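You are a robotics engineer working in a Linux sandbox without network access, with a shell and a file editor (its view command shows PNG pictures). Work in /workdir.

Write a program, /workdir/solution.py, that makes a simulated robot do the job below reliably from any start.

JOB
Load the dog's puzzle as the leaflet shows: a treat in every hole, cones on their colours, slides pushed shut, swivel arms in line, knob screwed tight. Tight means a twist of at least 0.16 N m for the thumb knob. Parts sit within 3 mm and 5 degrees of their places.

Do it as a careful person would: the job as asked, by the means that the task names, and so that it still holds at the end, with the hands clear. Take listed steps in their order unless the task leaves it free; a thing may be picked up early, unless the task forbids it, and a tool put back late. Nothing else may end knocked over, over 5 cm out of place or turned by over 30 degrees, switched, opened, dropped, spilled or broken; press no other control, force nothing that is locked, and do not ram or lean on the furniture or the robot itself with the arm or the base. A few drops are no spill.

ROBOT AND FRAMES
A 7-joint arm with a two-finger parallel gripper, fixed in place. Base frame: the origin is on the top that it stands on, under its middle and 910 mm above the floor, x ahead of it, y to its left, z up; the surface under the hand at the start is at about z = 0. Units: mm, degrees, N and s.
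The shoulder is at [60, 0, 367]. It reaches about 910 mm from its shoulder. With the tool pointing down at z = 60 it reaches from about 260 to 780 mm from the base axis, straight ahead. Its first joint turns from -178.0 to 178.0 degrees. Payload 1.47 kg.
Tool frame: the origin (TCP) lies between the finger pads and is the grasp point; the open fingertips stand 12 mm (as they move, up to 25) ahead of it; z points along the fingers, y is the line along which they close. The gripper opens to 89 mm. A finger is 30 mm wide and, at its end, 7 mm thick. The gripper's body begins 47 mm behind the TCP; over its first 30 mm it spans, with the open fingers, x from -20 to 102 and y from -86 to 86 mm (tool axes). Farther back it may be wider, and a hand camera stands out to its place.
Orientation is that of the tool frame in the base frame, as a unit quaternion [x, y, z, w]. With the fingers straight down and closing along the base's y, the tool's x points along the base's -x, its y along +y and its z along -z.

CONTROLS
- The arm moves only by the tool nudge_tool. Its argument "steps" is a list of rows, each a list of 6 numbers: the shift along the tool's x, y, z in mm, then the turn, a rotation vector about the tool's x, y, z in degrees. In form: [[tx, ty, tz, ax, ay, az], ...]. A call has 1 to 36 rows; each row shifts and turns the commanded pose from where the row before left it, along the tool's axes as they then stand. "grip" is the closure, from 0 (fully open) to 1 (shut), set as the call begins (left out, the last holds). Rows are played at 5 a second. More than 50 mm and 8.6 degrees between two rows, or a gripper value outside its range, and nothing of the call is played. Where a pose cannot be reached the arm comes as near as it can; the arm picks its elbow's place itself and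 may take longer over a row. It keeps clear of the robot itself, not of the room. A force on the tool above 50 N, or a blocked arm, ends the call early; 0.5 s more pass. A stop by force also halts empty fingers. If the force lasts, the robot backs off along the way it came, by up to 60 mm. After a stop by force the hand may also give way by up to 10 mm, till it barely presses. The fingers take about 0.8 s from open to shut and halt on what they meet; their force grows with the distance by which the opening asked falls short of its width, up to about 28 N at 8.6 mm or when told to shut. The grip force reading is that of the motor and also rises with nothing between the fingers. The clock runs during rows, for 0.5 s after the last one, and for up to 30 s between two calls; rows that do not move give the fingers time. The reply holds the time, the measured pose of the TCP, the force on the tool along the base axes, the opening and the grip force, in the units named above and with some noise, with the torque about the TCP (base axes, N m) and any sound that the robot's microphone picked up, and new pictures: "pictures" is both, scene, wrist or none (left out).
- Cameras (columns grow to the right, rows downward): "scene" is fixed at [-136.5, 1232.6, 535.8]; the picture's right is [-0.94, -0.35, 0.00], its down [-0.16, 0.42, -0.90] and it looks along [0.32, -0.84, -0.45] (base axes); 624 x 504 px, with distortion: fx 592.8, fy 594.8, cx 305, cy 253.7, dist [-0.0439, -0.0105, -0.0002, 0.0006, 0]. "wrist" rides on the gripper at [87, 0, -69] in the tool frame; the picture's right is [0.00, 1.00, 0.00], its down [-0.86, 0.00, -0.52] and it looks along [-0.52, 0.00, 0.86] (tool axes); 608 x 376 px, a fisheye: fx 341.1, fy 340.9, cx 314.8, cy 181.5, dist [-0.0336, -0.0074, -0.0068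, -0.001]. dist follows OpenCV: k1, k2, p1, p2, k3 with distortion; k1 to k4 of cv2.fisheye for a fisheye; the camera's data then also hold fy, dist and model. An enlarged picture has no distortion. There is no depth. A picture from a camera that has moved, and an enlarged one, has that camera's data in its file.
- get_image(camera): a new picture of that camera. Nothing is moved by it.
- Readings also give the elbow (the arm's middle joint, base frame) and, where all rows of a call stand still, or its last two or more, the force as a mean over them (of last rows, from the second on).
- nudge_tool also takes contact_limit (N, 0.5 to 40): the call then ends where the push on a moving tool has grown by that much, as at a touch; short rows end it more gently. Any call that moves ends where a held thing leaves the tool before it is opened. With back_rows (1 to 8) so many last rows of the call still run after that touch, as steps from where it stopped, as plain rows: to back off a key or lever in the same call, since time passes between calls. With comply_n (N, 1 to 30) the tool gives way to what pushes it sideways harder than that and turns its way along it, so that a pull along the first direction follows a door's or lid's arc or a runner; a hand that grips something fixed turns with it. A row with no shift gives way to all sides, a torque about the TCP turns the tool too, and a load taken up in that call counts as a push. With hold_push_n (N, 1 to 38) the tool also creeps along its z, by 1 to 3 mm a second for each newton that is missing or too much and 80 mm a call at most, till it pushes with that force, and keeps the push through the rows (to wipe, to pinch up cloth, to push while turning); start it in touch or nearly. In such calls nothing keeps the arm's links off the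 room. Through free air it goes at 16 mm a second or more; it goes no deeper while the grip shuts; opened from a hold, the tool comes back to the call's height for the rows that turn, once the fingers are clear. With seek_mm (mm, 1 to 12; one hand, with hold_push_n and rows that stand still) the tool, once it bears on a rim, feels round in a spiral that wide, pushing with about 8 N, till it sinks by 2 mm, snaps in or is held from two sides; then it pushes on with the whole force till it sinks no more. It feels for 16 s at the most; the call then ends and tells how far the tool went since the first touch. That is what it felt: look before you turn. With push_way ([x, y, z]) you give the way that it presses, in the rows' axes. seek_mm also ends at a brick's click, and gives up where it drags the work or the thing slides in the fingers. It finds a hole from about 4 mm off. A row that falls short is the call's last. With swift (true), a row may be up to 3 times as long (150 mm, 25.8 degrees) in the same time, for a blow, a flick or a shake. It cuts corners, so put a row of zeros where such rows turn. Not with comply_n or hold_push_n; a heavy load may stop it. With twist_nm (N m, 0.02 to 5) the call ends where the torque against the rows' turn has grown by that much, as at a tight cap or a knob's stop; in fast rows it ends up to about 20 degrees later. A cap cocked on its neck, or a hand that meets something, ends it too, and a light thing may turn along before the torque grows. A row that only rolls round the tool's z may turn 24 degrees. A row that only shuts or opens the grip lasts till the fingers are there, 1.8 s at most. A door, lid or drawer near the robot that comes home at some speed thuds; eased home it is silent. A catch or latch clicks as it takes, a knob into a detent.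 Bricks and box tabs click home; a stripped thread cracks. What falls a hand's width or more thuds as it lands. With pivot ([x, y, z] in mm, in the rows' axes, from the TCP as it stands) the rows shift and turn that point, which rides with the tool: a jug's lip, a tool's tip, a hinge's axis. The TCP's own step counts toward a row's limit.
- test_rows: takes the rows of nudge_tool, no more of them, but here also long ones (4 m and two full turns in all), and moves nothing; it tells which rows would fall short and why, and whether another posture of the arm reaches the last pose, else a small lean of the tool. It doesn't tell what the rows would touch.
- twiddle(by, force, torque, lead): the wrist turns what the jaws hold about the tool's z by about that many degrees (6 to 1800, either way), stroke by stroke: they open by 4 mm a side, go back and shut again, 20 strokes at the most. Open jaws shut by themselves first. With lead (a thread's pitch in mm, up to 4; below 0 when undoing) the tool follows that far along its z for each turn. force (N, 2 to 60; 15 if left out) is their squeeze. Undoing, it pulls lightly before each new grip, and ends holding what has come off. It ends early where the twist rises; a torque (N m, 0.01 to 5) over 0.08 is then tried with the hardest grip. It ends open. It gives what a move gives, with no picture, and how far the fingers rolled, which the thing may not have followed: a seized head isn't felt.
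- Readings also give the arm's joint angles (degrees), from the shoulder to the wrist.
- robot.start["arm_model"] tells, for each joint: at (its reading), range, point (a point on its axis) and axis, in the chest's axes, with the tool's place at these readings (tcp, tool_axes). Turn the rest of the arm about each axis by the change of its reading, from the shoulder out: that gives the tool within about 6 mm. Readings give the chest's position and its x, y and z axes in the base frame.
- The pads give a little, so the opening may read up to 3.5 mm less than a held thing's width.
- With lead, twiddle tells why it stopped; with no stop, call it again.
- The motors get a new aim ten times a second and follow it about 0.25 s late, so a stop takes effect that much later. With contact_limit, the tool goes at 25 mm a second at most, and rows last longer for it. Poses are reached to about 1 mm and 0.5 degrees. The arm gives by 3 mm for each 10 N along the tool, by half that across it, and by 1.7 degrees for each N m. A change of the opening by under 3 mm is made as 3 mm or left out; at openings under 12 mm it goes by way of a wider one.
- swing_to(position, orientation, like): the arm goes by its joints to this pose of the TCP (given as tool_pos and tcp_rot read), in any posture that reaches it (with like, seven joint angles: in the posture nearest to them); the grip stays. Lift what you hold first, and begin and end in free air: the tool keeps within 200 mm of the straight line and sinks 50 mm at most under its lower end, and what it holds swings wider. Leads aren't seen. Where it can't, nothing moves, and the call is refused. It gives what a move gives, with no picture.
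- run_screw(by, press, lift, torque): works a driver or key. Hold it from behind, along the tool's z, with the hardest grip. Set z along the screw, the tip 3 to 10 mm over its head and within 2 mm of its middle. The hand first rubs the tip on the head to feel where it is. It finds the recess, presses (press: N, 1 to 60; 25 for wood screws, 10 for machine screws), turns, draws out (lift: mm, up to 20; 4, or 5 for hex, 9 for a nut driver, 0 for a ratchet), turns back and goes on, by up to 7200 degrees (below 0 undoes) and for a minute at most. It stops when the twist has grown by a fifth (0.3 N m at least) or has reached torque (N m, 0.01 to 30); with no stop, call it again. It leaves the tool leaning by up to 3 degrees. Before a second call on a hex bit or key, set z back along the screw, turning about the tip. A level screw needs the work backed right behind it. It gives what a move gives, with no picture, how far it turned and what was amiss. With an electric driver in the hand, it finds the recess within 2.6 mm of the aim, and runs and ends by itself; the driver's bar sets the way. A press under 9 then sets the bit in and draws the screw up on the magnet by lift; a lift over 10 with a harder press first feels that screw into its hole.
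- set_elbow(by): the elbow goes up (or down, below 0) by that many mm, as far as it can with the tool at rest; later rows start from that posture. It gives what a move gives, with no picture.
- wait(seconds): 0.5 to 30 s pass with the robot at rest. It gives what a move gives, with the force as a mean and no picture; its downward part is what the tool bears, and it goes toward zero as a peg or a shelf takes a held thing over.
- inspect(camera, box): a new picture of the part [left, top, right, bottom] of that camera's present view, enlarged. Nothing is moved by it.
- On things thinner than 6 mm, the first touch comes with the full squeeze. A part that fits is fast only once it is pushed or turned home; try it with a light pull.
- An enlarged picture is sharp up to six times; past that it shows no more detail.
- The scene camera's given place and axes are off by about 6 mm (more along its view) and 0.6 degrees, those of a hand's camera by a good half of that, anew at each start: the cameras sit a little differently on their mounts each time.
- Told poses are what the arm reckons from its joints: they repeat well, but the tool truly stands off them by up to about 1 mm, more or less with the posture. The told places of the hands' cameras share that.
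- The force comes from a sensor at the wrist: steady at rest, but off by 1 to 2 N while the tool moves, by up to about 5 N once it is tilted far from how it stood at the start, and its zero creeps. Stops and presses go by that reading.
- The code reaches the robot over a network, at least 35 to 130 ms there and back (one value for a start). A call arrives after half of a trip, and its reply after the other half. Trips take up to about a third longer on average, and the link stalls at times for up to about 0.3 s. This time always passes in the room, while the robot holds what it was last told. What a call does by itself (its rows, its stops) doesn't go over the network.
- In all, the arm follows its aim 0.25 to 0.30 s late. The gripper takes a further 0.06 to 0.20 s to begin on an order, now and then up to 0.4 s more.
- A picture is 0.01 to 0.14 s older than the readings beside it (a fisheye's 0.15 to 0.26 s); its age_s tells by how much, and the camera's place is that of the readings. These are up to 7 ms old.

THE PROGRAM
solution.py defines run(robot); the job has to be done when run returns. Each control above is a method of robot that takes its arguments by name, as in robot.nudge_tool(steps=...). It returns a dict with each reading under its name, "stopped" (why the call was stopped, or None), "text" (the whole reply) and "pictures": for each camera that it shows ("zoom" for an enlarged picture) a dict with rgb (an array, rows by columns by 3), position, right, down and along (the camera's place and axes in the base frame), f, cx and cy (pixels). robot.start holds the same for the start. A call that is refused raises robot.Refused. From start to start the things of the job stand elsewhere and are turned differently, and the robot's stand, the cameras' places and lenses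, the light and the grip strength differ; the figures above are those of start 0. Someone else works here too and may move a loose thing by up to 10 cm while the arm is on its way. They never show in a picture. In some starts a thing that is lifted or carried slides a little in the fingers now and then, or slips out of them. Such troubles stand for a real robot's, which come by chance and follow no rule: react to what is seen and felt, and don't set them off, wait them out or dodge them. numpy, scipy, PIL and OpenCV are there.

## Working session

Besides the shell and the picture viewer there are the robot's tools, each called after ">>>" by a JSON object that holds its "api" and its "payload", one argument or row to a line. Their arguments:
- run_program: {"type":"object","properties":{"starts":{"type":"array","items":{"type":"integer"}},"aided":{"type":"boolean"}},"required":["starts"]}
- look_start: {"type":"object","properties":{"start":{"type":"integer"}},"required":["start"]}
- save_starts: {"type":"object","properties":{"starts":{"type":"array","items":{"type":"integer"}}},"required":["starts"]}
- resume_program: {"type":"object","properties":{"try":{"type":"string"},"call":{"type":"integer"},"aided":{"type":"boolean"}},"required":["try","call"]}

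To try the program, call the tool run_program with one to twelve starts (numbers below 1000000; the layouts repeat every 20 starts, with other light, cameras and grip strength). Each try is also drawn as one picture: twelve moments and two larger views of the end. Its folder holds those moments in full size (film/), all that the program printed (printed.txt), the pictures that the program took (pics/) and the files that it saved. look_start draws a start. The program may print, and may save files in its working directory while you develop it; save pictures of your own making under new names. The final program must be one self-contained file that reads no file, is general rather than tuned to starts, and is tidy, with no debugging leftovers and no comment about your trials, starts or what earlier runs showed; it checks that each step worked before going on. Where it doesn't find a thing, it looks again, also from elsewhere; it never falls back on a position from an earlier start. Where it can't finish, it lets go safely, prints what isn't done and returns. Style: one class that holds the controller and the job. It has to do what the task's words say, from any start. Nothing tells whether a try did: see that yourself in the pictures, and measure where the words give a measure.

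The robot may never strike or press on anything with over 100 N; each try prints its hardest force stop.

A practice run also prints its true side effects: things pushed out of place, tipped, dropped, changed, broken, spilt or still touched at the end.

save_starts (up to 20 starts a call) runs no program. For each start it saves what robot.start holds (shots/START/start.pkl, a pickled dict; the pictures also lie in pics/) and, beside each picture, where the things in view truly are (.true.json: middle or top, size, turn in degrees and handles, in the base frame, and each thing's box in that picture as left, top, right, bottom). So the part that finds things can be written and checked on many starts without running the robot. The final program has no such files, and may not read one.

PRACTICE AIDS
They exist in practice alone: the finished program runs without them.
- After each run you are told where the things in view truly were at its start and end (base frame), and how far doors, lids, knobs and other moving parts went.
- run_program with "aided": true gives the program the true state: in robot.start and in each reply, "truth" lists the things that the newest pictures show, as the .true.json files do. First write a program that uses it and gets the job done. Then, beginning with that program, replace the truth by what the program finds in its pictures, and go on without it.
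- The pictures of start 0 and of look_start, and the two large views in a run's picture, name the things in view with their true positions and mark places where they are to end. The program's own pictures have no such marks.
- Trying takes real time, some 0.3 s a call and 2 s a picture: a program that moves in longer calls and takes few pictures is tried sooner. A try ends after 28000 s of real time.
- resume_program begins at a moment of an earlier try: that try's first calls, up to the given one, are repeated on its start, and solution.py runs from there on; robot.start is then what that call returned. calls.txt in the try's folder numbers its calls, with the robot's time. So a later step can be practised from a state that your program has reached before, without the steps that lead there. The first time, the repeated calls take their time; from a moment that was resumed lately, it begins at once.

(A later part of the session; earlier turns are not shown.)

>>> {"api": "run_program", "payload": {
  "starts": [120,121,122,123,124,125]
}}

```text
start 120: the program ran to its end; ended at 1833 s after 1167 calls; force stops 0; side effects: none; picture: runs/047_start120/film.png
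truly, at the start (base frame, mm): dog puzzle base middle [270.0, 185.0, 52.0], turned -90.0 degrees; dog treat middle [25.0, 266.0, 8.0], turned -26.0 degrees; dog treat middle [231.0, 643.0, 18.0], turned 162.0 degrees; dog treat middle [92.0, 607.0, 8.0], turned -56.0 degrees; dog treat middle [109.0, 662.0, 8.0], turned -176.0 degrees; dog treat middle [277.0, 397.0, 8.0], turned 164.0 degrees; dog treat middle [409.0, 329.0, 8.0], turned -109.0 degrees; dog treat middle [153.0, 694.0, 12.0], turned -79.0 degrees; dog treat middle [485.0, 536.0, 8.0], turned 9.0 degrees; dog treat middle [369.0, 602.0, 18.0], turned -19.0 degrees; dog treat middle [348.0, 410.0, 8.0], turned -136.0 degrees; red cone middle [234.0, 799.0, 25.0], turned -126.0 degrees; yellow cone middle [433.0, 404.0, 25.0], turned 125.0 degrees; green cone middle [96.0, 532.0, 25.0], turned -102.0 degrees; blue cone middle [417.0, 534.0, 35.0], turned -99.0 degrees; slide cover middle [280.0, -84.0, 24.0], turned -82.0 degrees
truly, at the end (base frame, mm): dog puzzle base middle [270.0, 185.0, 52.0], turned -90.0 degrees; red cone middle [275.0, 295.0, 49.0], turned 149.0 degrees; yellow cone middle [340.0, 295.0, 49.0], turned 127.0 degrees; green cone middle [339.0, 75.0, 49.0], turned -153.0 degrees; blue cone middle [274.0, 75.0, 49.0], turned -109.0 degrees; slide cover middle [204.0, 266.0, 40.0], turned -90.0 degrees; slide cover middle [203.0, 104.0, 40.0], turned -90.0 degrees; swivel arm middle [310.0, 185.0, 46.0], turned 90.0 degrees; swivel arm middle [309.0, 186.0, 69.0], turned 90.0 degrees; swivel cover middle [309.0, 185.0, 86.0], turned -90.0 degrees; thumb knob middle [310.0, 185.0, 104.0], turned 37.0 degrees; dog puzzle leaflet middle [593.0, 282.0, 133.0], turned -95.0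 degrees
A part has slipped from the fingers (treat).
A part has slipped from the fingers (treat).
The puzzle is loaded.
1833.2 s 1167 calls 208 cpu {'straight': 223, 'glide': 140, 'swing': 460}

start 121: the program ran to its end; ended at 1637 s after 1000 calls; force stops 0; side effects: none; picture: runs/047_start121/film.png
truly, at the start (base frame, mm): dog puzzle base middle [284.0, 131.0, 52.0], turned -86.0 degrees; dog treat middle [542.0, 559.0, 8.0], turned 39.0 degrees; dog treat middle [158.0, 391.0, 8.0], turned 133.0 degrees; dog treat middle [413.0, 320.0, 8.0], turned 165.0 degrees; dog treat middle [323.0, 368.0, 8.0], turned 121.0 degrees; dog treat middle [239.0, 640.0, 18.0], turned -111.0 degrees; dog treat middle [315.0, 543.0, 18.0], turned 89.0 degrees; dog treat middle [459.0, 157.0, 8.0], turned -71.0 degrees; dog treat middle [134.0, 313.0, 8.0], turned 60.0 degrees; dog treat middle [506.0, 624.0, 8.0], turned 37.0 degrees; dog treat middle [-13.0, 329.0, 8.0], turned 165.0 degrees; red cone middle [35.0, 402.0, 25.0], turned 50.0 degrees; yellow cone middle [365.0, 613.0, 35.0], turned 25.0 degrees; green cone middle [224.0, 344.0, 25.0], turned -6.0 degrees; blue cone middle [78.0, 596.0, 25.0], turned -31.0 degrees; slide cover middle [546.0, 24.0, 14.0], turned -9.0 degrees
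truly, at the end (base frame, mm): dog puzzle base middle [283.0, 132.0, 52.0], turned -86.0 degrees; red cone middle [280.0, 242.0, 49.0], turned -19.0 degrees; yellow cone middle [346.0, 246.0, 49.0], turned 30.0 degrees; green cone middle [360.0, 26.0, 49.0], turned -6.0 degrees; blue cone middle [295.0, 22.0, 49.0], turned -30.0 degrees; slide cover middle [222.0, 47.0, 40.0], turned -86.0 degrees; slide cover middle [211.0, 208.0, 40.0], turned -86.0 degrees; swivel arm middle [323.0, 135.0, 46.0], turned -86.0 degrees; swivel arm middle [323.0, 134.0, 69.0], turned -86.0 degrees; swivel cover middle [323.0, 134.0, 86.0], turned -86.0 degrees; thumb knob middle [323.0, 134.0, 104.0], turned 86.0 degrees; dog puzzle leaflet middle [615.0, 302.0, 133.0], turned -96.0 degrees
The puzzle is loaded.
1636.7 s 1000 calls 168 cpu {'straight': 229, 'glide': 112, 'swing': 350}

start 122: the program ran to its end; ended at 1614 s after 969 calls; force stops 0; side effects: none; picture: runs/047_start122/film.png
truly, at the start (base frame, mm): dog puzzle base middle [246.0, 91.0, 52.0], turned -94.0 degrees; dog treat middle [454.0, 262.0, 8.0], turned 23.0 degrees; dog treat middle [493.0, 519.0, 8.0], turned 90.0 degrees; dog treat middle [171.0, 501.0, 18.0], turned 83.0 degrees; dog treat middle [8.0, 362.0, 8.0], turned -39.0 degrees; dog treat middle [335.0, 548.0, 18.0], turned 3.0 degrees; dog treat middle [432.0, 313.0, 8.0], turned 100.0 degrees; dog treat middle [175.0, 598.0, 18.0], turned 71.0 degrees; dog treat middle [231.0, 659.0, 8.0], turned -21.0 degrees; dog treat middle [74.0, 266.0, 8.0], turned -12.0 degrees; dog treat middle [113.0, 394.0, 8.0], turned -133.0 degrees; red cone middle [393.0, 418.0, 35.0], turned 38.0 degrees; yellow cone middle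 [126.0, 305.0, 25.0], turned 88.0 degrees; green cone middle [311.0, 433.0, 35.0], turned 33.0 degrees; blue cone middle [459.0, 168.0, 25.0], turned 162.0 degrees; slide cover middle [466.0, -364.0, 14.0], turned 59.0 degrees
truly, at the end (base frame, mm): dog puzzle base middle [245.0, 91.0, 52.0], turned -94.0 degrees; red cone middle [259.0, 201.0, 49.0], turned 38.0 degrees; yellow cone middle [323.0, 195.0, 49.0], turned 81.0 degrees; green cone middle [307.0, -24.0, 49.0], turned 12.0 degrees; blue cone middle [242.0, -19.0, 49.0], turned 67.0 degrees; slide cover middle [185.0, 176.0, 40.0], turned 86.0 degrees; slide cover middle [173.0, 15.0, 40.0], turned 86.0 degrees; swivel arm middle [286.0, 89.0, 46.0], turned -94.0 degrees; swivel arm middle [285.0, 88.0, 69.0], turned 86.0 degrees; swivel cover middle [285.0, 89.0, 86.0], turned 86.0 degrees; thumb knob middle [285.0, 88.0, 104.0], turned -51.0 degrees; dog puzzle leaflet middle [631.0, 230.0, 133.0], turned -99.0 degrees
The puzzle is loaded.
1614.3 s 969 calls 166 cpu {'straight': 193, 'glide': 149, 'swing': 318}

start 123: the program ran to its end; ended at 1701 s after 1052 calls; force stops 0; side effects: none; picture: runs/047_start123/film.png
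truly, at the start (base frame, mm): dog puzzle base middle [220.0, 235.0, 52.0], turned -90.0 degrees; dog treat middle [124.0, 651.0, 18.0], turned 93.0 degrees; dog treat middle [33.0, 531.0, 8.0], turned -110.0 degrees; dog treat middle [228.0, 448.0, 8.0], turned -18.0 degrees; dog treat middle [134.0, 596.0, 18.0], turned 1.0 degrees; dog treat middle [338.0, 517.0, 8.0], turned -22.0 degrees; dog treat middle [427.0, 645.0, 8.0], turned 28.0 degrees; dog treat middle [365.0, 699.0, 18.0], turned 136.0 degrees; dog treat middle [-14.0, 647.0, 8.0], turned -115.0 degrees; dog treat middle [132.0, 723.0, 18.0], turned 87.0 degrees; dog treat middle [398.0, 357.0, 8.0], turned -80.0 degrees; red cone middle [116.0, 451.0, 25.0], turned -95.0 degrees; yellow cone middle [330.0, 449.0, 25.0], turned 27.0 degrees; green cone middle [13.0, 398.0, 25.0], turned 115.0 degrees; blue cone middle [282.0, 672.0, 35.0], turned 111.0 degrees; slide cover middle [407.0, 25.0, 14.0], turned 79.0 degrees
truly, at the end (base frame, mm): dog puzzle base middle [236.0, 231.0, 52.0], turned -91.0 degrees; red cone middle [242.0, 342.0, 49.0], turned -164.0 degrees; yellow cone middle [307.0, 341.0, 49.0], turned 29.0 degrees; green cone middle [305.0, 120.0, 49.0], turned 115.0 degrees; blue cone middle [240.0, 121.0, 49.0], turned -178.0 degrees; slide cover middle [170.0, 313.0, 40.0], turned 89.0 degrees; slide cover middle [169.0, 151.0, 40.0], turned 89.0 degrees; swivel arm middle [276.0, 231.0, 69.0], turned -91.0 degrees; swivel arm middle [275.0, 231.0, 46.0], turned 89.0 degrees; swivel cover middle [276.0, 231.0, 86.0], turned -91.0 degrees; thumb knob middle [276.0, 231.0, 104.0], turned -40.0 degrees; dog puzzle leaflet middle [593.0, 351.0, 133.0], turned -79.0 degrees
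The puzzle is loaded.
1700.7 s 1052 calls 185 cpu {'straight': 131, 'glide': 115, 'swing': 347}

start 124: the program ran to its end; ended at 1810 s after 942 calls; force stops 0; side effects: none; picture: runs/047_start124/film.png
truly, at the start (base frame, mm): dog puzzle base middle [261.0, -136.0, 52.0], turned -138.0 degrees; dog treat middle [557.0, 283.0, 18.0], turned 32.0 degrees; dog treat middle [500.0, 87.0, 18.0], turned -161.0 degrees; dog treat middle [421.0, 334.0, 8.0], turned 146.0 degrees; dog treat middle [582.0, 193.0, 18.0], turned -163.0 degrees; dog treat middle [385.0, 100.0, 8.0], turned -15.0 degrees; dog treat middle [451.0, 124.0, 18.0], turned -158.0 degrees; dog treat middle [751.0, 61.0, 8.0], turned -8.0 degrees; dog treat middle [393.0, 207.0, 8.0], turned -88.0 degrees; dog treat middle [715.0, 136.0, 18.0], turned 138.0 degrees; dog treat middle [594.0, -64.0, 8.0], turned 169.0 degrees; red cone middle [435.0, -226.0, 25.0], turned -151.0 degrees; yellow cone middle [624.0, 15.0, 35.0], turned -11.0 degrees; green cone middle [198.0, 124.0, 25.0], turned 116.0 degrees; blue cone middle [510.0, -95.0, 25.0], turned 74.0 degrees; slide cover middle [33.0, -300.0, 24.0], turned -163.0 degrees
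truly, at the end (base frame, mm): dog puzzle base middle [261.0, -136.0, 52.0], turned -138.0 degrees; red cone middle [346.0, -66.0, 49.0], turned -132.0 degrees; yellow cone middle [389.0, -114.0, 49.0], turned -10.0 degrees; green cone middle [227.0, -261.0, 49.0], turned 93.0 degrees; blue cone middle [182.0, -213.0, 49.0], turned 72.0 degrees; slide cover middle [276.0, -32.0, 40.0], turned -138.0 degrees; slide cover middle [157.0, -142.0, 40.0], turned 42.0 degrees; swivel arm middle [288.0, -166.0, 46.0], turned -138.0 degrees; swivel arm middle [287.0, -166.0, 69.0], turned -138.0 degrees; swivel cover middle [288.0, -167.0, 86.0], turned 42.0 degrees; thumb knob middle [288.0, -166.0, 104.0], turned 41.0 degrees; dog puzzle leaflet middle [592.0, -333.0, 133.0], turned -135.0 degrees; biscuit barrel lid middle [311.0, -594.0, 189.0], turned -165.0 degrees
Not done: knob
1809.9 s 942 calls 168 cpu {'straight': 162, 'glide': 172, 'swing': 333}

start 125: the program ran to its end; ended at 1456 s after 1016 calls; force stops 0; side effects: none; picture: runs/047_start125/film.png
truly, at the start (base frame, mm): dog puzzle base middle [270.0, 185.0, 52.0], turned -90.0 degrees; dog treat middle [93.0, 241.0, 8.0], turned -66.0 degrees; dog treat middle [262.0, 372.0, 8.0], turned 83.0 degrees; dog treat middle [94.0, 398.0, 8.0], turned -9.0 degrees; dog treat middle [514.0, 565.0, 8.0], turned 28.0 degrees; dog treat middle [49.0, 617.0, 8.0], turned -50.0 degrees; dog treat middle [541.0, 660.0, 8.0], turned -6.0 degrees; dog treat middle [445.0, 352.0, 8.0], turned 16.0 degrees; dog treat middle [307.0, 723.0, 11.0], turned -3.0 degrees; dog treat middle [349.0, 385.0, 8.0], turned -146.0 degrees; dog treat middle [199.0, 408.0, 8.0], turned -101.0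 degrees; red cone middle [230.0, 636.0, 35.0], turned -74.0 degrees; yellow cone middle [292.0, 546.0, 35.0], turned 87.0 degrees; green cone middle [21.0, 516.0, 25.0], turned 21.0 degrees; blue cone middle [352.0, 613.0, 35.0], turned 40.0 degrees; slide cover middle [272.0, -231.0, 24.0], turned -71.0 degrees
truly, at the end (base frame, mm): dog puzzle base middle [270.0, 185.0, 52.0], turned -90.0 degrees; dog treat middle [308.0, 220.0, 69.0], turned -124.0 degrees; dog treat middle [310.0, 152.0, 69.0], turned -135.0 degrees; red cone middle [275.0, 296.0, 49.0], turned -116.0 degrees; yellow cone middle [340.0, 295.0, 49.0], turned 87.0 degrees; green cone middle [340.0, 75.0, 49.0], turned 19.0 degrees; blue cone middle [275.0, 75.0, 49.0], turned 81.0 degrees; slide cover middle [203.0, 266.0, 40.0], turned 90.0 degrees; slide cover middle [203.0, 104.0, 40.0], turned 90.0 degrees; swivel arm middle [310.0, 186.0, 46.0], turned -90.0 degrees; swivel arm middle [309.0, 185.0, 69.0], turned -90.0 degrees; swivel cover middle [420.0, -54.0, 16.0], turned 74.0 degrees; thumb knob middle [351.0, -181.0, 22.0], turned -172.0 degrees; dog puzzle leaflet middle [616.0, 305.0, 133.0], turned -98.0 degrees
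Not done: right treat in the upper arm, lid, knob
1455.4 s 1016 calls 179 cpu {'straight': 141, 'glide': 131, 'swing': 419}
```

```bash
cd /workdir; awk '/>fill knob/{f=1} f' runs/047_start124/log.txt | grep -v "see_base\|best_put" | cut -c1-230 | head -60; grep -i "knob\|twist" runs/047_start124/*.txt | grep -v "^runs/047_start124/log" | cut -c1-300 | head
```

```text
>fill knob @1359.4 #886
  >make_room  @1359.4 #886
  <make_room -> None (0.0)
  >study {kind=knob pose=<[ 102.1 -511.6   -0.2] y1.9 t1.2> merit=1.55} @1359.4 #886
    measure {kind=knob pose=<[ 102.1 -511.6   -0.2] y1.9 t1.2> merit=1.55} [v210,v212] -> 0.96 (0.2)
  <study -> {kind=knob pose=<[ 102.3 -514.5    0.2] y-2.4 t0.0> merit=2.00} (1.0)
  plan {kind=knob pose=<[ 102.3 -514.5    0.2] y-2.4 t0.0> merit=2.00} knob 0 -> {cost=2.36 hold=<[ 0.   0.  28.9] y0.0 t0.0> direct=True} (1.3)
  >pick {kind=knob pose=<[ 102.3 -514.5    0.2] y-2.4 t0.0> merit=2.00} {cost=2.36 hold=<[ 0.   0.  28.9] y0.0 t0.0> direct=True} @1372.3 #895
    . #896 nudge_tool g=0.58 [31.0, -537.2, 140.8] F[-0.3, 0.3, 0.5] w37.6 0.1N   
    fit pick [v213] 0.96 d[-0.3  1.1 -0.  -0.  -0.   0. ]
    lower <[ 102.1 -513.4   29. ] y-92.4 t0.0> -> True (0.0)
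    . #906 nudge_tool g=0.76 [102.3, -513.2, 28.5] F[-0.1, 0.4, 0.6] w30.0 20.7N   
  <pick -> True (0.2)
  >place knob @1395.5 #909
    >line_up knob <[ 287.5 -165.8  102.2] y-93.3 t0.0> @1395.5 #909
      fit see_held [v215] 0.85 d[-0.2 -0.6  0.3  0.2 -0.  -0. ]
      see_held  -> True (0.0)
    <line_up -> <[ 287.4 -165.1  102.6] y-93.3 t0.1> (0.4)
    . #919 nudge_tool g=-1.00 [288.7, -164.6, 132.4] F[-0.4, 0.8, 0.6] w30.0 20.6N stopped in row 4: the force on the tool changed by as much as was asked; the commanded pose now lies on the ro  
    lower <[ 288.3 -164.8  131.1] y-93.3 t0.2> 4 -> True (0.0)
    >tighten  @1416.5 #919
      . #920 twiddle g=-1.00 [288.5, -164.6, 132.7] F[0.0, 0.2, 0.6] w45.2 0.0N   360.0
      . #921 twiddle g=-1.00 [287.1, -165.5, 133.8] F[0.0, -0.1, 0.6] w44.0 0.0N   720.0
      . #922 twiddle g=-1.00 [287.3, -166.4, 134.3] F[-0.1, 0.1, 0.6] w44.0 0.0N   720.0
      . #923 twiddle g=-1.00 [287.9, -167.1, 135.3] F[-0.3, 0.3, 0.6] w44.0 0.1N   720.0
      . #924 twiddle g=-1.00 [288.0, -166.8, 136.7] F[-0.1, 0.3, 0.3] w44.0 0.0N   720.0
      . #925 twiddle g=-1.00 [288.4, -166.8, 137.9] F[-0.1, 0.4, 0.6] w43.6 0.0N   720.0
      . #926 twiddle g=-1.00 [288.2, -166.9, 138.2] F[0.1, 0.4, 0.8] w42.4 0.0N   720.0
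      . #927 twiddle g=-1.00 [288.8, -166.8, 137.8] F[-0.3, 0.3, 0.6] w42.8 0.1N   720.0
    <tighten -> None (0.3)
  <place -> None (0.8)
  >check knob @1799.4 #928
    fit see_seat [v217] 0.94 n1 first 0.94 [ 0.3 -0.4 -0.4  0.1 -0.4 -0.1]
  <check -> {kind=knob pose=<[ 287.5 -164.9   91.8] y-138.3 t0.3> merit=2.00 misfit=0.18} (0.2)
<fill -> 0.18 (3.6)
>check lower swivel arm @1800.6 #931
  fit see_seat [v219] 1.00 n1 first 1.0 [ 0.3 -0.2 -0.   0.   0.1 -0.2]
<check -> {kind=arm pose=<[ 287.5 -164.7   34.3] y-138.4 t0.2> merit=2.00 misfit=0.16} (0.2)
>check upper swivel arm @1800.6 #933
  fit see_seat [v221] 0.97 n1 first 0.97 [-0.9 -0.4 -0.9  0.5  1.2 -0.2]
<check -> {kind=arm pose=<[ 286.3 -164.9   56.4] y-138.4 t1.4> merit=2.00 misfit=0.38} (0.2)
>check lid @1800.6 #935
  fit see_seat [v223] 0.95 n1 first 0.95 [-0.3 -0.7 -1.   0.3 -0.7 -0.5]
<check -> {kind=lid pose=<[ 286.9 -165.2   79.3] y-138.8 t0.7> merit=2.00 misfit=0.42} (0.2)
runs/047_start124/printed.txt:Not done: knob
```

```bash
cd /workdir && awk '/>fill right treat in the upper/{f=1} f' runs/047_start125/log.txt | grep -v "best_put\|^ *\. #" | cut -c1-200 | head -70
```

```text
>fill right treat in the upper arm @1167.7 #794
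  >make_room  @1167.7 #794
  <make_room -> None (0.0)
  >study {kind=treat pose=<[307.2 724.    2.1] y1.5 t0.5> merit=1.36} @1167.7 #794
    measure {kind=treat pose=<[307.2 724.    2.1] y1.5 t0.5> merit=1.36} [v192,v194] -> 0.92 (0.7)
  <study -> {kind=treat pose=<[306.9 730.3  12.1] y87.0 t90.2> merit=2.00} (2.5)
  plan {kind=treat pose=<[306.9 730.3  12.1] y87.0 t90.2> merit=2.00} right treat in the upper arm 0 -> {cost=116.34 hold=<[-21.8   0.   16.6] y0.0 t120.0> direct=False} (1.3)
  >pick {kind=treat pose=<[306.9 730.3  12.1] y87.0 t90.2> merit=2.00} {cost=116.34 hold=<[-21.8   0.   16.6] y0.0 t120.0> direct=False} @1179.5 #804
    fit pick [v195] 0.81 d[ 0.1  0.5 -0.5  0.  -0.  -0. ]
    lower <[306.1 714.2  33.3] y-93.0 t30.2> -> True (0.0)
  <pick -> True (0.5)
  >set_aside  @1206.9 #820
    fit see_held [v196] 0.65 d[ 0.1  1.   1.1 -0.1  0.  -0.1]
    fit see_held [v196] 0.38 d[-0.1 -1.   0.5 -1.7  0.1  0.1]
    fit see_held [v196] 0.59 d[ 0.2  2.7  2.  10.4 -0.5 -0. ]
    fit see_held [v196] 0.43 d[-0.   3.2 -0.   0.3 -0.  -0. ]
    fit see_held [v196] 0.42 d[ 0.1  1.3 -0.6  2.  -0.1  0. ]
    fit see_held [v196] 0.38 d[-0.4  0.5  1.9  1.9 -0.1 -0.1]
    fit see_held [v196] 0.41 d[-0.5 -1.6 -3.4 -9.4  0.4 -0.1]
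    fit see_held [v196] 0.29 d[ 0.4  0.3  0.1 -5.8  0.3  0.1]
    fit see_held [v196] 0.63 d[ 0.3  1.1  1.  -0.2  0.  -1. ]
    fit see_held [v196] 0.35 d[ 0.5 -0.1  0.5 -1.2  0.1  1. ]
    fit see_held [v196] 0.63 d[-0.7  2.9  1.9 10.5 -0.1  2.8]
    fit see_held [v196] 0.42 d[-0.2  3.2  0.1  0.4 -0.3  1.2]
    fit see_held [v196] 0.40 d[ 0.2  1.2 -0.6  2.2 -0.4 -0.6]
    fit see_held [v196] 0.30 d[ 0.2 -0.   1.8  0.3  0.5 -1. ]
    fit see_held [v196] 0.43 d[-0.8 -1.5 -3.5 -9.9  0.5  0.9]
    fit see_held [v196] 0.26 d[ 0.3 -0.1  0.2 -5.6  0.3  0.3]
    see_held  -> True (0.2)
    fit see_held [v197] 0.63 d[-1.2  0.4 -1.9 -0.2  0.3 -0. ]
    fit see_held [v197] 0.53 d[ 0.1  0.5  1.  -4.5  7.7 -0. ]
    fit see_held [v197] 0.39 d[-0.6 -0.1  0.4 -0.4  0.7 -0. ]
    fit see_held [v197] 0.65 d[-2.7 -0.4 -1.9 -5.8  9.9 -0.1]
    fit see_held [v197] 0.46 d[-0.6  0.4  0.6 -2.4  4.3 -0. ]
    fit see_held [v197] 0.47 d[-1.2 -0.4  0.5 -3.3  5.4 -0.2]
    fit see_held [v197] 0.34 d[ 0.1  0.6  0.4  2.4 -4.3 -0. ]
    fit see_held [v197] 0.32 d[ 1.1  0.7  3.   1.5 -2.6 -0. ]
    fit see_held [v197] 0.65 d[-1.4  0.6 -1.  -0.7 -0.3 -0.4]
    fit see_held [v197] 0.62 d[ 1.3  0.3  0.3 -6.   3.3 -1.8]
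    fit see_held [v197] 0.39 d[-0.4  0.7  0.2  1.6 -0.7  0.3]
    fit see_held [v197] 0.62 d[-2.9 -0.3 -1.  -6.3  9.4 -0.6]
    fit see_held [v197] 0.52 d[-0.8  1.1  0.4  0.4  4.9 -0. ]
    fit see_held [v197] 0.46 d[-1.3  1.4 -2.5 -3.3  6.8  0.7]
    fit see_held [v197] 0.41 d[-0.3  1.2  0.1  1.8 -3.7 -0.2]
    fit see_held [v197] 0.33 d[ 0.5  1.3  3.4  3.1 -0.8  1.3]
    see_held  -> True (0.2)
    lower <[ 82.9 426.3  32.4] y-149.9 t31.9> 1.50 -> True (0.0)
  <set_aside -> True (1.6)
  >make_room  @1231.9 #834
  <make_room -> None (0.0)
  >check lower swivel arm @1231.9 #834
    fit see_base [v198] 0.91 d[ 0.7  0.3 -0.   0.  -0.  -0. ]
    see_base  -> True (0.1)
    fit see_seat [v199] 0.56 n7 first 0.56 
    fit see_base [v200] 0.90 d[ 0.  -1.2 -0.3  0.  -0.   0. ]
    see_base  -> True (0.1)
    fit see_seat [v201] 0.93 n1 first 0.93 [-0.4  1.4  0.9  0.4  0.  -0.1]
  <check -> {kind=arm pose=<[309.5 185.7  34.8] y-90.1 t0.4> merit=2.00 misfit=0.58} (1.0)
  >check upper swivel arm @1244.0 #843
    fit see_base [v202] 0.89 d[ 0. -0.  0.  0. -0.  0.]
    see_base  -> True (0.1)
    fit see_seat [v203] 0.90 n1 first 0.9 [-0.7  0.3  0.2  0.1 -0.1  0. ]
  <check -> {kind=arm pose=<[309.2 184.6  57.2] y-90.1 t0.2> merit=2.00 misfit=0.31} (0.2)
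  >study {kind=treat pose=<[ 73.3 421.9   5.5] y-150.0 t28.0> merit=2.00} @1244.0 #845
    measure {kind=treat pose=<[ 73.3 421.9   5.5] y-150.0 t28.0> merit=2.00} [v205,v207] -> 0.61 (0.8)
  <study -> {kind=treat pose=<[ 76.5 423.2   0.3] y-153.5 t0.0> merit=2.00} (2.5)
  plan {kind=treat pose=<[ 76.5 423.2   0.3] y-153.5 t0.0> merit=2.00} right treat in the upper arm 1 -> {cost=21.17 hold=<[ 0.   0.  31.1] y0.0 t0.0> direct=True} (1.2)
  >pick {kind=treat pose=<[ 76.5 423.2   0.3] y-153.5 t0.0> merit=2.00} {cost=21.17 hold=<[ 0.   0.  31.1] y0.0 t0.0> direct=True} @1253.3 #853
    fit pick [v208] 0.70 d[ 0.3 -1.7  0.  -0.   0.   0. ]
    lower <[ 76.8 421.4  31.5] y86.5 t0.0> -> True (0.0)
```

```bash
cd /workdir && awk '/>fill right treat in the upper/{f=1} f' runs/047_start125/log.txt | grep -v "best_put\|fit see_held" | cut -c1-200 | tail -n +37 | head -70; grep -n "twiddle" runs/047_start124/calls.txt | cut -c1-400 | head -3
```

```text
  >study {kind=treat pose=<[ 73.3 421.9   5.5] y-150.0 t28.0> merit=2.00} @1244.0 #845
    measure {kind=treat pose=<[ 73.3 421.9   5.5] y-150.0 t28.0> merit=2.00} [v205,v207] -> 0.61 (0.8)
  <study -> {kind=treat pose=<[ 76.5 423.2   0.3] y-153.5 t0.0> merit=2.00} (2.5)
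  plan {kind=treat pose=<[ 76.5 423.2   0.3] y-153.5 t0.0> merit=2.00} right treat in the upper arm 1 -> {cost=21.17 hold=<[ 0.   0.  31.1] y0.0 t0.0> direct=True} (1.2)
  >pick {kind=treat pose=<[ 76.5 423.2   0.3] y-153.5 t0.0> merit=2.00} {cost=21.17 hold=<[ 0.   0.  31.1] y0.0 t0.0> direct=True} @1253.3 #853
    . #854 nudge_tool g=0.66 [177.3, 420.1, 116.7] F[-1.0, 0.0, 0.4] w28.9 0.0N   
    fit pick [v208] 0.70 d[ 0.3 -1.7  0.  -0.   0.   0. ]
    lower <[ 76.8 421.4  31.5] y86.5 t0.0> -> True (0.0)
    . #865 nudge_tool g=0.78 [76.9, 421.2, 31.7] F[-0.2, 0.5, 0.0] w20.0 0.1N stopped in row 1: the held thing left the tool; the commanded pose is now the measured one  
    . #867 nudge_tool g=0.66 [76.9, 421.2, 31.6] F[-0.4, 0.4, 0.0] w30.0 0.1N   
    . #869 nudge_tool g=0.79 [76.9, 421.2, 31.6] F[-0.3, 0.4, 0.1] w19.2 2.7N   
  <pick -> True (0.3)
  >place right treat in the upper arm @1282.5 #872
    >line_up right treat in the upper arm <[309.8 148.3  75.4] y89.9 t0.0> @1282.5 #872
      fit see_base [v209] 0.96 d[ 0.   0.1  0.1 -0.  -0.  -0. ]
      see_base  -> True (0.1)
      fit see_base [v210] 0.95 d[-0.1  0.3  0.1 -0.  -0.  -0. ]
      see_base  -> True (0.1)
      see_held  -> True (0.2)
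    <line_up -> <[309.7 148.7  72.3] y89.9 t0.0> (0.7)
    lower <[309.4 151.5 107. ] y89.9 t1.1> 0 -> True (0.0)
    . #884 nudge_tool g=0.67 [309.7, 151.5, 107.3] F[-0.2, 0.1, 0.2] w28.9 0.0N   
  <place -> None (0.8)
  >check right treat in the upper arm @1297.8 #886
    fit see_base [v212] 0.96 d[ 0.2  0.  -0.2 -0.  -0.   0. ]
    see_base  -> True (0.1)
    fit see_seat [v213] 0.60 n79 first 0.54 
    fit see_base [v214] 0.89 d[-0.2 -0.3  0.  -0.1 -0.   0. ]
    see_base  -> True (0.1)
    fit see_seat [v215] 0.70 n79 first 0.4 
    fit see_base [v216] 0.96 d[ 0.3  0.8  0.2  0.1 -0.  -0. ]
    see_base  -> True (0.1)
    fit see_seat [v217] 0.76 n79 first 0.32 
  <check -> {kind=treat pose=<[309.7 148.7  61.8] y-90.1 t0.0> merit=2.00 misfit=inf} (3.6)
  >look_round 0 @1308.1 #897
    . #898 nudge_tool g=0.00 [272.9, 148.8, 215.0] F[0.0, 0.0, -0.1] w88.8 0.1N   
    leg curved tight False/15 cost 212 2s -> True <[-90.5 413.5 420. ] y110.0 t12.0>
  <look_round -> True (5.5)
  >make_room  @1353.5 #935
  <make_room -> None (0.0)
  >check lower swivel arm @1353.5 #935
    fit see_base [v229] 0.90 d[-0.  -1.   0.4 -0.  -0.   0. ]
    see_base  -> True (0.1)
    fit see_seat [v230] 0.91 n1 first 0.91 [-0.4  1.5  1.   0.4  0.2 -0.1]
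  <check -> {kind=arm pose=<[309.6 185.8  35.3] y-90.1 t0.4> merit=2.00 misfit=0.64} (0.4)
  >check upper swivel arm @1361.7 #939
    fit see_base [v231] 0.92 d[ 0.   0.  -0.1 -0.  -0.   0. ]
    see_base  -> True (0.1)
    fit see_seat [v232] 0.92 n1 first 0.92 [-0.7  0.3  0.2  0.1 -0.1  0. ]
  <check -> {kind=arm pose=<[309.3 184.6  57.5] y-90.1 t0.2> merit=2.00 misfit=0.31} (0.2)
  >study {kind=treat pose=<[790.5 333.4   1. ] y-2.4 t0.8> merit=0.90} @1361.7 #941
  <study -> None (0.1)
  >look_round 20 @1361.7 #941
    . #942 nudge_tool g=0.00 [304.0, 221.7, 190.5] F[-0.5, 0.1, 0.1] w88.8 0.0N   
  <look_round -> True (4.1)
  >study {kind=treat pose=<[728.  331.3   1. ] y1.3 t2.7> merit=1.13} @1401.9 #974
  <study -> None (0.1)
  >look_round 10 @1401.9 #974
    . #975 nudge_tool g=0.00 [-79.7, 521.6, 420.1] F[-0.6, 0.1, 0.1] w88.8 0.1N   
  <look_round -> True (4.2)
<fill -> inf (30.0)
>check lower swivel arm @1444.6 #1007
  fit see_base [v253] 0.90 d[-0.2  0.1 -0.2  0.  -0.  -0. ]
  see_base  -> True (0.1)
  fit see_seat [v254] 0.91 n1 first 0.91 [-0.7  1.7  1.5  0.4  0.4 -0.1]
<check -> {kind=arm pose=<[309.1 186.1  35.6] y-90.2 t0.5> merit=2.00 misfit=0.73} (0.3)
>check upper swivel arm @1451.2 #1011
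  fit see_base [v255] 0.91 d[ 0.  0.  0.  0. -0.  0.]
  see_base  -> True (0.1)
  fit see_seat [v256] 0.94 n1 first 0.94 [-0.7  0.2  0.1  0.1 -0.1  0. ]
920:920 1445.2 s twiddle
921:921 1495.5 s twiddle
922:922 1546.0 s twiddle
```

```bash
cd /workdir && for r in runs/04[01]_start* runs/047_start12[0-3]; do echo $r; grep "twiddle" $r/log.txt | sed 's/.*g=-1.00//' | cut -c1-170; done | head -90
```

```text
runs/040_start50
 [293.9, 218.5, 127.7] F[0.2, 0.2, -0.1] w44.5 0.0N   360.0
 [293.2, 218.8, 123.9] F[0.2, -0.1, 0.1] w43.9 0.1N   720.0
 [294.0, 218.6, 121.3] F[0.1, -0.1, 0.1] w43.9 0.1N   720.0
 [293.6, 218.9, 119.7] F[0.3, 0.4, 0.3] w43.9 0.0N the twist at the wrist rose to the torque asked for  348.0
runs/040_start52
 [338.8, -72.9, 129.3] F[0.2, 0.6, -0.2] w44.5 0.1N   360.0
 [338.3, -73.5, 126.9] F[0.3, 0.9, -0.3] w44.5 0.1N   720.0
 [338.1, -73.7, 124.2] F[0.3, 0.9, -0.2] w44.5 0.0N   720.0
 [338.2, -72.7, 123.6] F[0.5, 0.9, -0.2] w44.5 0.0N the twist at the wrist rose to the torque asked for  338.0
runs/040_start54
 [331.9, 181.0, 130.8] F[-0.2, -0.1, -0.5] w44.9 0.0N   360.0
 [331.8, 181.4, 128.7] F[0.4, -0.2, -0.6] w44.4 0.0N   720.0
 [331.5, 181.0, 126.3] F[0.1, -0.3, -0.6] w44.4 0.0N   720.0
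 [331.7, 181.5, 125.5] F[0.1, -0.1, -0.7] w44.4 0.1N the twist at the wrist rose to the torque asked for  311.0
runs/040_start55
 [304.0, -7.7, 127.5] F[-0.1, 0.0, 0.2] w44.3 0.0N   360.0
 [304.8, -7.8, 124.5] F[-0.1, -0.1, 0.3] w44.3 0.2N   720.0
 [304.5, -7.6, 121.0] F[0.0, 0.3, 0.1] w44.1 0.1N   720.0
 [304.7, -7.8, 119.0] F[0.1, 0.3, -0.2] w44.1 0.1N the twist at the wrist rose to the torque asked for  337.0
runs/040_start63
 [274.5, 231.4, 128.4] F[0.9, -0.4, -0.4] w44.8 0.0N   360.0
 [274.3, 231.9, 125.1] F[0.6, -0.5, -0.2] w44.8 0.1N   720.0
 [274.5, 231.4, 121.2] F[0.5, -0.9, -0.6] w44.4 0.1N   720.0
 [273.5, 231.6, 119.2] F[0.7, -0.7, -0.4] w44.0 0.0N the twist at the wrist rose to the torque asked for  330.0
runs/040_start68
runs/041_start61
 [323.1, 133.6, 127.6] F[0.1, -0.4, 0.1] w44.7 0.0N   360.0
 [323.4, 133.7, 124.0] F[-0.1, -0.4, 0.0] w44.7 0.1N   720.0
 [324.1, 133.8, 121.6] F[0.0, -0.5, 0.3] w44.7 0.1N   720.0
 [323.7, 133.5, 118.9] F[0.1, -0.4, 0.2] w45.2 0.0N the twist at the wrist rose to the torque asked for  356.0
runs/041_start64
 [287.9, -166.0, 128.0] F[-0.8, -0.7, 0.2] w44.8 0.0N   360.0
 [287.7, -165.8, 124.3] F[-0.8, -0.9, 0.4] w44.8 0.1N   720.0
 [287.6, -165.6, 122.2] F[-0.7, -0.8, 0.6] w44.8 0.1N   720.0
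 [287.8, -165.9, 120.5] F[-0.7, -0.8, 0.4] w45.2 0.0N the twist at the wrist rose to the torque asked for  367.0
runs/041_start73
 [314.7, 103.5, 127.4] F[-0.4, -0.5, 0.5] w44.9 0.1N   360.0
 [314.3, 103.9, 125.3] F[-0.8, -0.7, 0.4] w44.9 0.0N   720.0
 [314.3, 103.7, 122.0] F[-0.4, -0.4, 0.4] w44.9 0.0N   720.0
 [314.4, 103.6, 120.0] F[-0.5, -0.4, 0.8] w45.1 0.0N the twist at the wrist rose to the torque asked for  353.0
runs/041_start77
 [300.1, 119.3, 128.5] F[-0.3, -0.3, 0.5] w44.5 0.0N   360.0
 [300.2, 119.2, 126.2] F[-0.3, -0.2, 0.6] w44.5 0.1N   720.0
 [300.3, 119.1, 124.3] F[-0.3, -0.2, 0.5] w44.5 0.0N   720.0
 [300.5, 119.0, 123.0] F[0.0, -0.3, 0.5] w44.5 0.1N the twist at the wrist rose to the torque asked for  351.0
runs/041_start79
 [291.6, 93.6, 127.7] F[-0.1, 0.0, 0.4] w44.9 0.0N   360.0
 [291.6, 94.1, 125.8] F[0.0, -0.3, 0.2] w44.9 0.0N   720.0
 [291.7, 94.2, 122.4] F[0.2, -0.1, 0.0] w44.9 0.0N   720.0
 [291.8, 93.6, 119.8] F[0.0, -0.2, -0.1] w45.2 0.0N the twist at the wrist rose to the torque asked for  334.0
runs/041_start88
 [296.9, -143.3, 127.4] F[1.2, 0.3, 1.1] w44.6 0.1N   360.0
 [296.8, -143.0, 125.3] F[1.2, 0.0, 1.3] w44.6 0.0N   720.0
 [296.7, -143.6, 122.4] F[1.3, 0.1, 0.8] w44.6 0.0N   720.0
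 [296.5, -142.8, 120.7] F[1.4, 0.2, 0.8] w44.6 0.0N the twist at the wrist rose to the torque asked for  343.0
runs/047_start120
 [309.4, 184.4, 126.5] F[-0.5, -0.3, 0.2] w44.8 0.1N   360.0
 [308.8, 184.5, 123.1] F[0.0, -0.5, -0.1] w44.8 0.1N   720.0
 [309.1, 184.0, 120.5] F[-0.3, -0.5, 0.0] w44.8 0.1N   720.0
 [308.8, 184.5, 119.5] F[-0.4, -0.4, 0.0] w44.8 0.1N the twist at the wrist rose to the torque asked for  349.0
runs/047_start121
 [322.8, 134.1, 130.1] F[0.4, 0.3, 0.9] w44.7 0.1N   360.0
 [323.1, 133.6, 127.1] F[0.8, 0.2, 1.0] w44.7 0.1N   720.0
 [323.0, 133.8, 124.6] F[0.4, 0.0, 0.5] w44.3 0.1N   720.0
 [322.7, 133.7, 123.1] F[0.9, 0.4, 0.6] w44.3 0.0N the twist at the wrist rose to the torque asked for  420.0
runs/047_start122
 [286.4, 88.7, 131.1] F[-0.2, 0.2, 0.6] w45.0 0.2N   360.0
 [285.8, 88.1, 127.7] F[0.1, -0.1, 0.7] w44.3 0.1N   720.0
 [286.2, 86.6, 125.6] F[0.0, -0.1, 0.9] w44.3 0.0N   720.0
 [285.8, 88.7, 123.9] F[0.1, -0.1, 0.6] w44.3 0.1N the twist at the wrist rose to the torque asked for  383.0
runs/047_start123
 [275.7, 231.0, 128.1] F[-0.3, -0.9, -0.2] w44.9 0.0N   360.0
 [275.6, 231.0, 125.4] F[-0.1, -1.0, -0.2] w44.9 0.0N   720.0
 [275.6, 231.0, 122.4] F[-0.2, -1.1, -0.3] w44.9 0.0N   720.0
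 [275.8, 230.7, 120.4] F[-0.5, -0.9, 0.1] w44.5 0.0N the twist at the wrist rose to the torque asked for  339.0
```

```bash
cd /workdir && cat show.py | head -40; python show.py 047_start125 192:l 194:l 196:h 207:l 208:l 213:s17 215:s17 217:s17
```

```text
"""show.py RUN n[:h|:b|:l|:s<seat idx>] ... : views with overlays (h held refit, b base, l loose parts)"""
from off import *
import sys
exec(open('final.py').read());G=globals()
d=sorted(glob.glob(f'runs/{sys.argv[1]}*'),key=len)[0];c=setup(G,d);ims=[]
for a in sys.argv[2:]:
    n,_,what=a.partition(':');v=view(G,c,d,int(n));im=(255*(v.rgb/255.)**.7).astype(np.uint8)
    if im.shape[0]<im.shape[1]: im=np.vstack([im,np.zeros((im.shape[1]-im.shape[0],)+im.shape[1:],np.uint8)])
    if 'h' in what:
        m=PARTS[c.held.kind];v.hand=v.hand[:9];p0=v.tool@c.held.offset;draw(c,v,m,p0,im=im,col=(255,0,0))
        p,s=c.fit(m,p0,[v],(4,3,2,1.2,.8,.5),slack=(4,1,4,1,8,1),axes=v.tool[:3,:3]);draw(c,v,m,p,im=im);print(n,round(s,2),gap(c.held.offset,np.linalg.inv(v.tool)@p))
    if 'b' in what: draw(c,v,BASE,c.base,im=im)
    if 'l' in what:
        for p in v.s['loose']:
            if (p['pose'][:3,3]-c.eye(v)[:3,3])@c.eye(v)[:3,2]>0: draw(c,v,PARTS[p['kind']],p['pose'],im=im)
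    if what[:1]=='s': s=list(leaflet())[int(what[1:])];draw(c,v,PARTS[s.kind],c.base@s.pose,im=im)
    cv2.putText(im,n,(5,25),0,.8,(255,255,0),2);ims.append(im)
cols=min(len(ims),3 if len(ims)<7 else 4);sheet('a',ims,cols,min(608,1500//cols))
196 0.65 [-1.43 -0.07 -0.44  0.03  0.12  0.05]
```

View /workdir/pics/a.png

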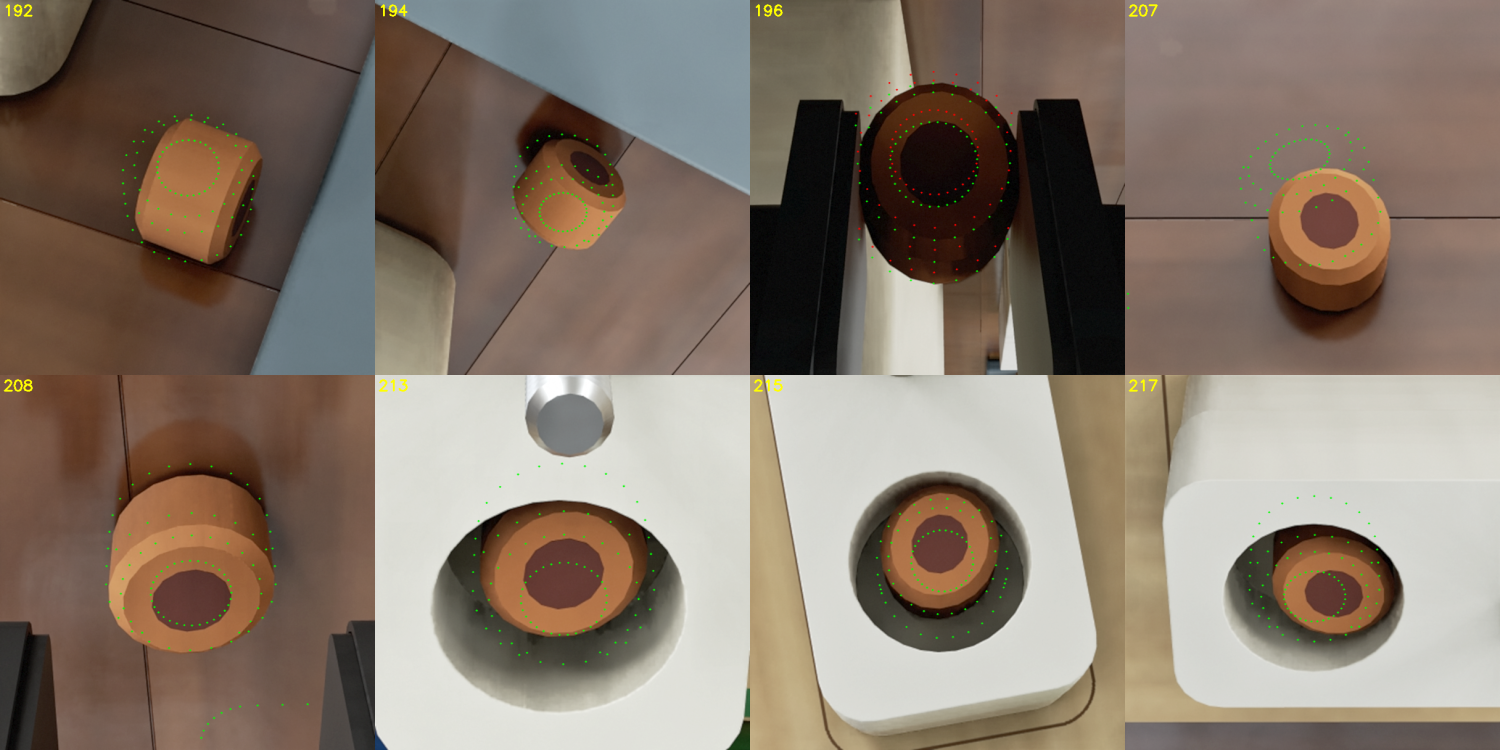

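```bash
cd /workdir && awk '/>fill right treat in the upper/{f=1} f' runs/047_start125/log.txt | grep "^ *\. #" | head -9 | cut -c1-190; echo; grep -A8 ">pick {kind=treat" runs/047_start125/log.txt | grep "g=0.7[0-9]" | cut -c1-120; grep -n "def open_to" -A26 src/c_move.py
```

```text
    . #805 nudge_tool g=0.66 [345.2, 657.5, 212.6] F[-0.4, 0.3, 0.3] w28.9 0.0N   
    . #813 nudge_tool g=0.78 [305.6, 714.1, 32.2] F[-0.2, 0.5, 0.3] w20.0 9.5N   
    . #815 nudge_tool g=0.66 [305.5, 714.0, 32.0] F[-0.3, 0.5, 0.1] w30.0 0.2N   
    . #817 nudge_tool g=0.79 [305.5, 714.0, 32.0] F[-0.3, 0.6, 0.1] w19.2 2.8N   
    . #832 nudge_tool g=0.67 [83.5, 426.7, 30.7] F[-0.6, 0.2, 0.3] w28.9 0.0N   
    . #854 nudge_tool g=0.66 [177.3, 420.1, 116.7] F[-1.0, 0.0, 0.4] w28.9 0.0N   
    . #865 nudge_tool g=0.78 [76.9, 421.2, 31.7] F[-0.2, 0.5, 0.0] w20.0 0.1N stopped in row 1: the held thing left the tool; the commanded pose is now the measured one  
    . #867 nudge_tool g=0.66 [76.9, 421.2, 31.6] F[-0.4, 0.4, 0.0] w30.0 0.1N   
    . #869 nudge_tool g=0.79 [76.9, 421.2, 31.6] F[-0.3, 0.4, 0.1] w19.2 2.7N   

    . #78 nudge_tool g=0.78 [200.9, 411.8, 31.4] F[-0.1, 0.0, 1.6] w20.8 3.3N   
    . #121 nudge_tool g=0.78 [262.1, 374.4, 32.0] F[0.0, 0.1, 0.4] w21.3 3.8N   
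    . #164 nudge_tool g=0.78 [348.8, 384.6, 31.5] F[0.1, 0.3, 0.5] w21.3 3.0N   
    . #208 nudge_tool g=0.78 [441.9, 354.1, 30.6] F[-0.1, 0.0, 0.3] w20.8 9.2N   
    . #249 nudge_tool g=0.78 [49.3, 616.4, 31.7] F[0.1, 0.2, 0.2] w21.3 3.9N   
    . #286 nudge_tool g=0.78 [93.9, 243.7, 31.7] F[0.0, 0.1, 0.4] w20.8 4.1N   
    . #641 nudge_tool g=0.78 [94.0, 405.5, 32.1] F[0.1, 0.4, 0.1] w21.3 3.5N   
    . #684 nudge_tool g=0.78 [509.9, 564.2, 30.7] F[0.4, 0.3, 0.4] w21.3 3.4N   
    . #774 nudge_tool g=0.78 [537.2, 655.9, 32.8] F[-0.1, 0.6, 0.9] w21.3 4.2N   
    . #813 nudge_tool g=0.78 [305.6, 714.1, 32.2] F[-0.2, 0.5, 0.3] w20.0 9.5N   
    . #817 nudge_tool g=0.79 [305.5, 714.0, 32.0] F[-0.3, 0.6, 0.1] w19.2 2.8N   
    . #865 nudge_tool g=0.78 [76.9, 421.2, 31.7] F[-0.2, 0.5, 0.0] w20.0 0.1N stopped in row 1: the held thing left the 
    . #869 nudge_tool g=0.79 [76.9, 421.2, 31.6] F[-0.3, 0.4, 0.1] w19.2 2.7N   
119:    def open_to(self, opening):
120-        grip = float(np.clip(1 - opening / FULL_OPENING, 0, 1))
121-        self.state = self.robot.nudge_tool(steps=[[0.0] * 6], grip=grip)
122-        self.settle()
123-
124-    def legs(self, start, end):
125-        """The way between two (pose, posture) stops: straight if the hand hardly turns, or else
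126-        by the joints. Each leg is either open or tight, and short enough to stay near the line."""
127-        (first, one), (last, other) = start, end
128-        straight = norm(gap(first, last)[3:]) < 15 and (abs(other - one)[[0, 2]] < (12, 30)).all()
129-        if straight:
130-            poses = between(first, last, 30, 4)
131-            joints = np.linspace(one, other, len(poses) + 1)[1:]
132-        else:
133-            joints = np.linspace(one, other, int(abs(other - one).max() / 5) + 5)[1:]
134-            poses = np.r_[self.forward(joints[:-1])[0], last[None]]
135-        rising = straight and unit((last - first)[:3, 3])[2] > 0.95
136-        hazard, tight = self.hazard(np.r_[first[None], poses], np.r_[one[None], joints], rising)
137-        tight = tight[1:] | tight[:-1]
138-        runs = np.split(np.arange(len(poses)), np.flatnonzero(np.diff(tight)) + 1)
139-        return [Record(poses=poses[part], posture=joints[part[-1]], straight=straight,
140-                       tight=tight[part[0]], cost=(hazard[1:] + 1.5 * tight)[part].sum())
141-                for run in runs for part in np.array_split(run, np.ptp(joints[run, 0]) // 62 + 1)]
142-
143-    def follow(self, leg):
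144-        """Moves along a leg: briskly in the open, by touch where there is little room."""
145-        joints = np.linspace(self.state['joint angles'], leg.posture, 14)[1:-1]
```

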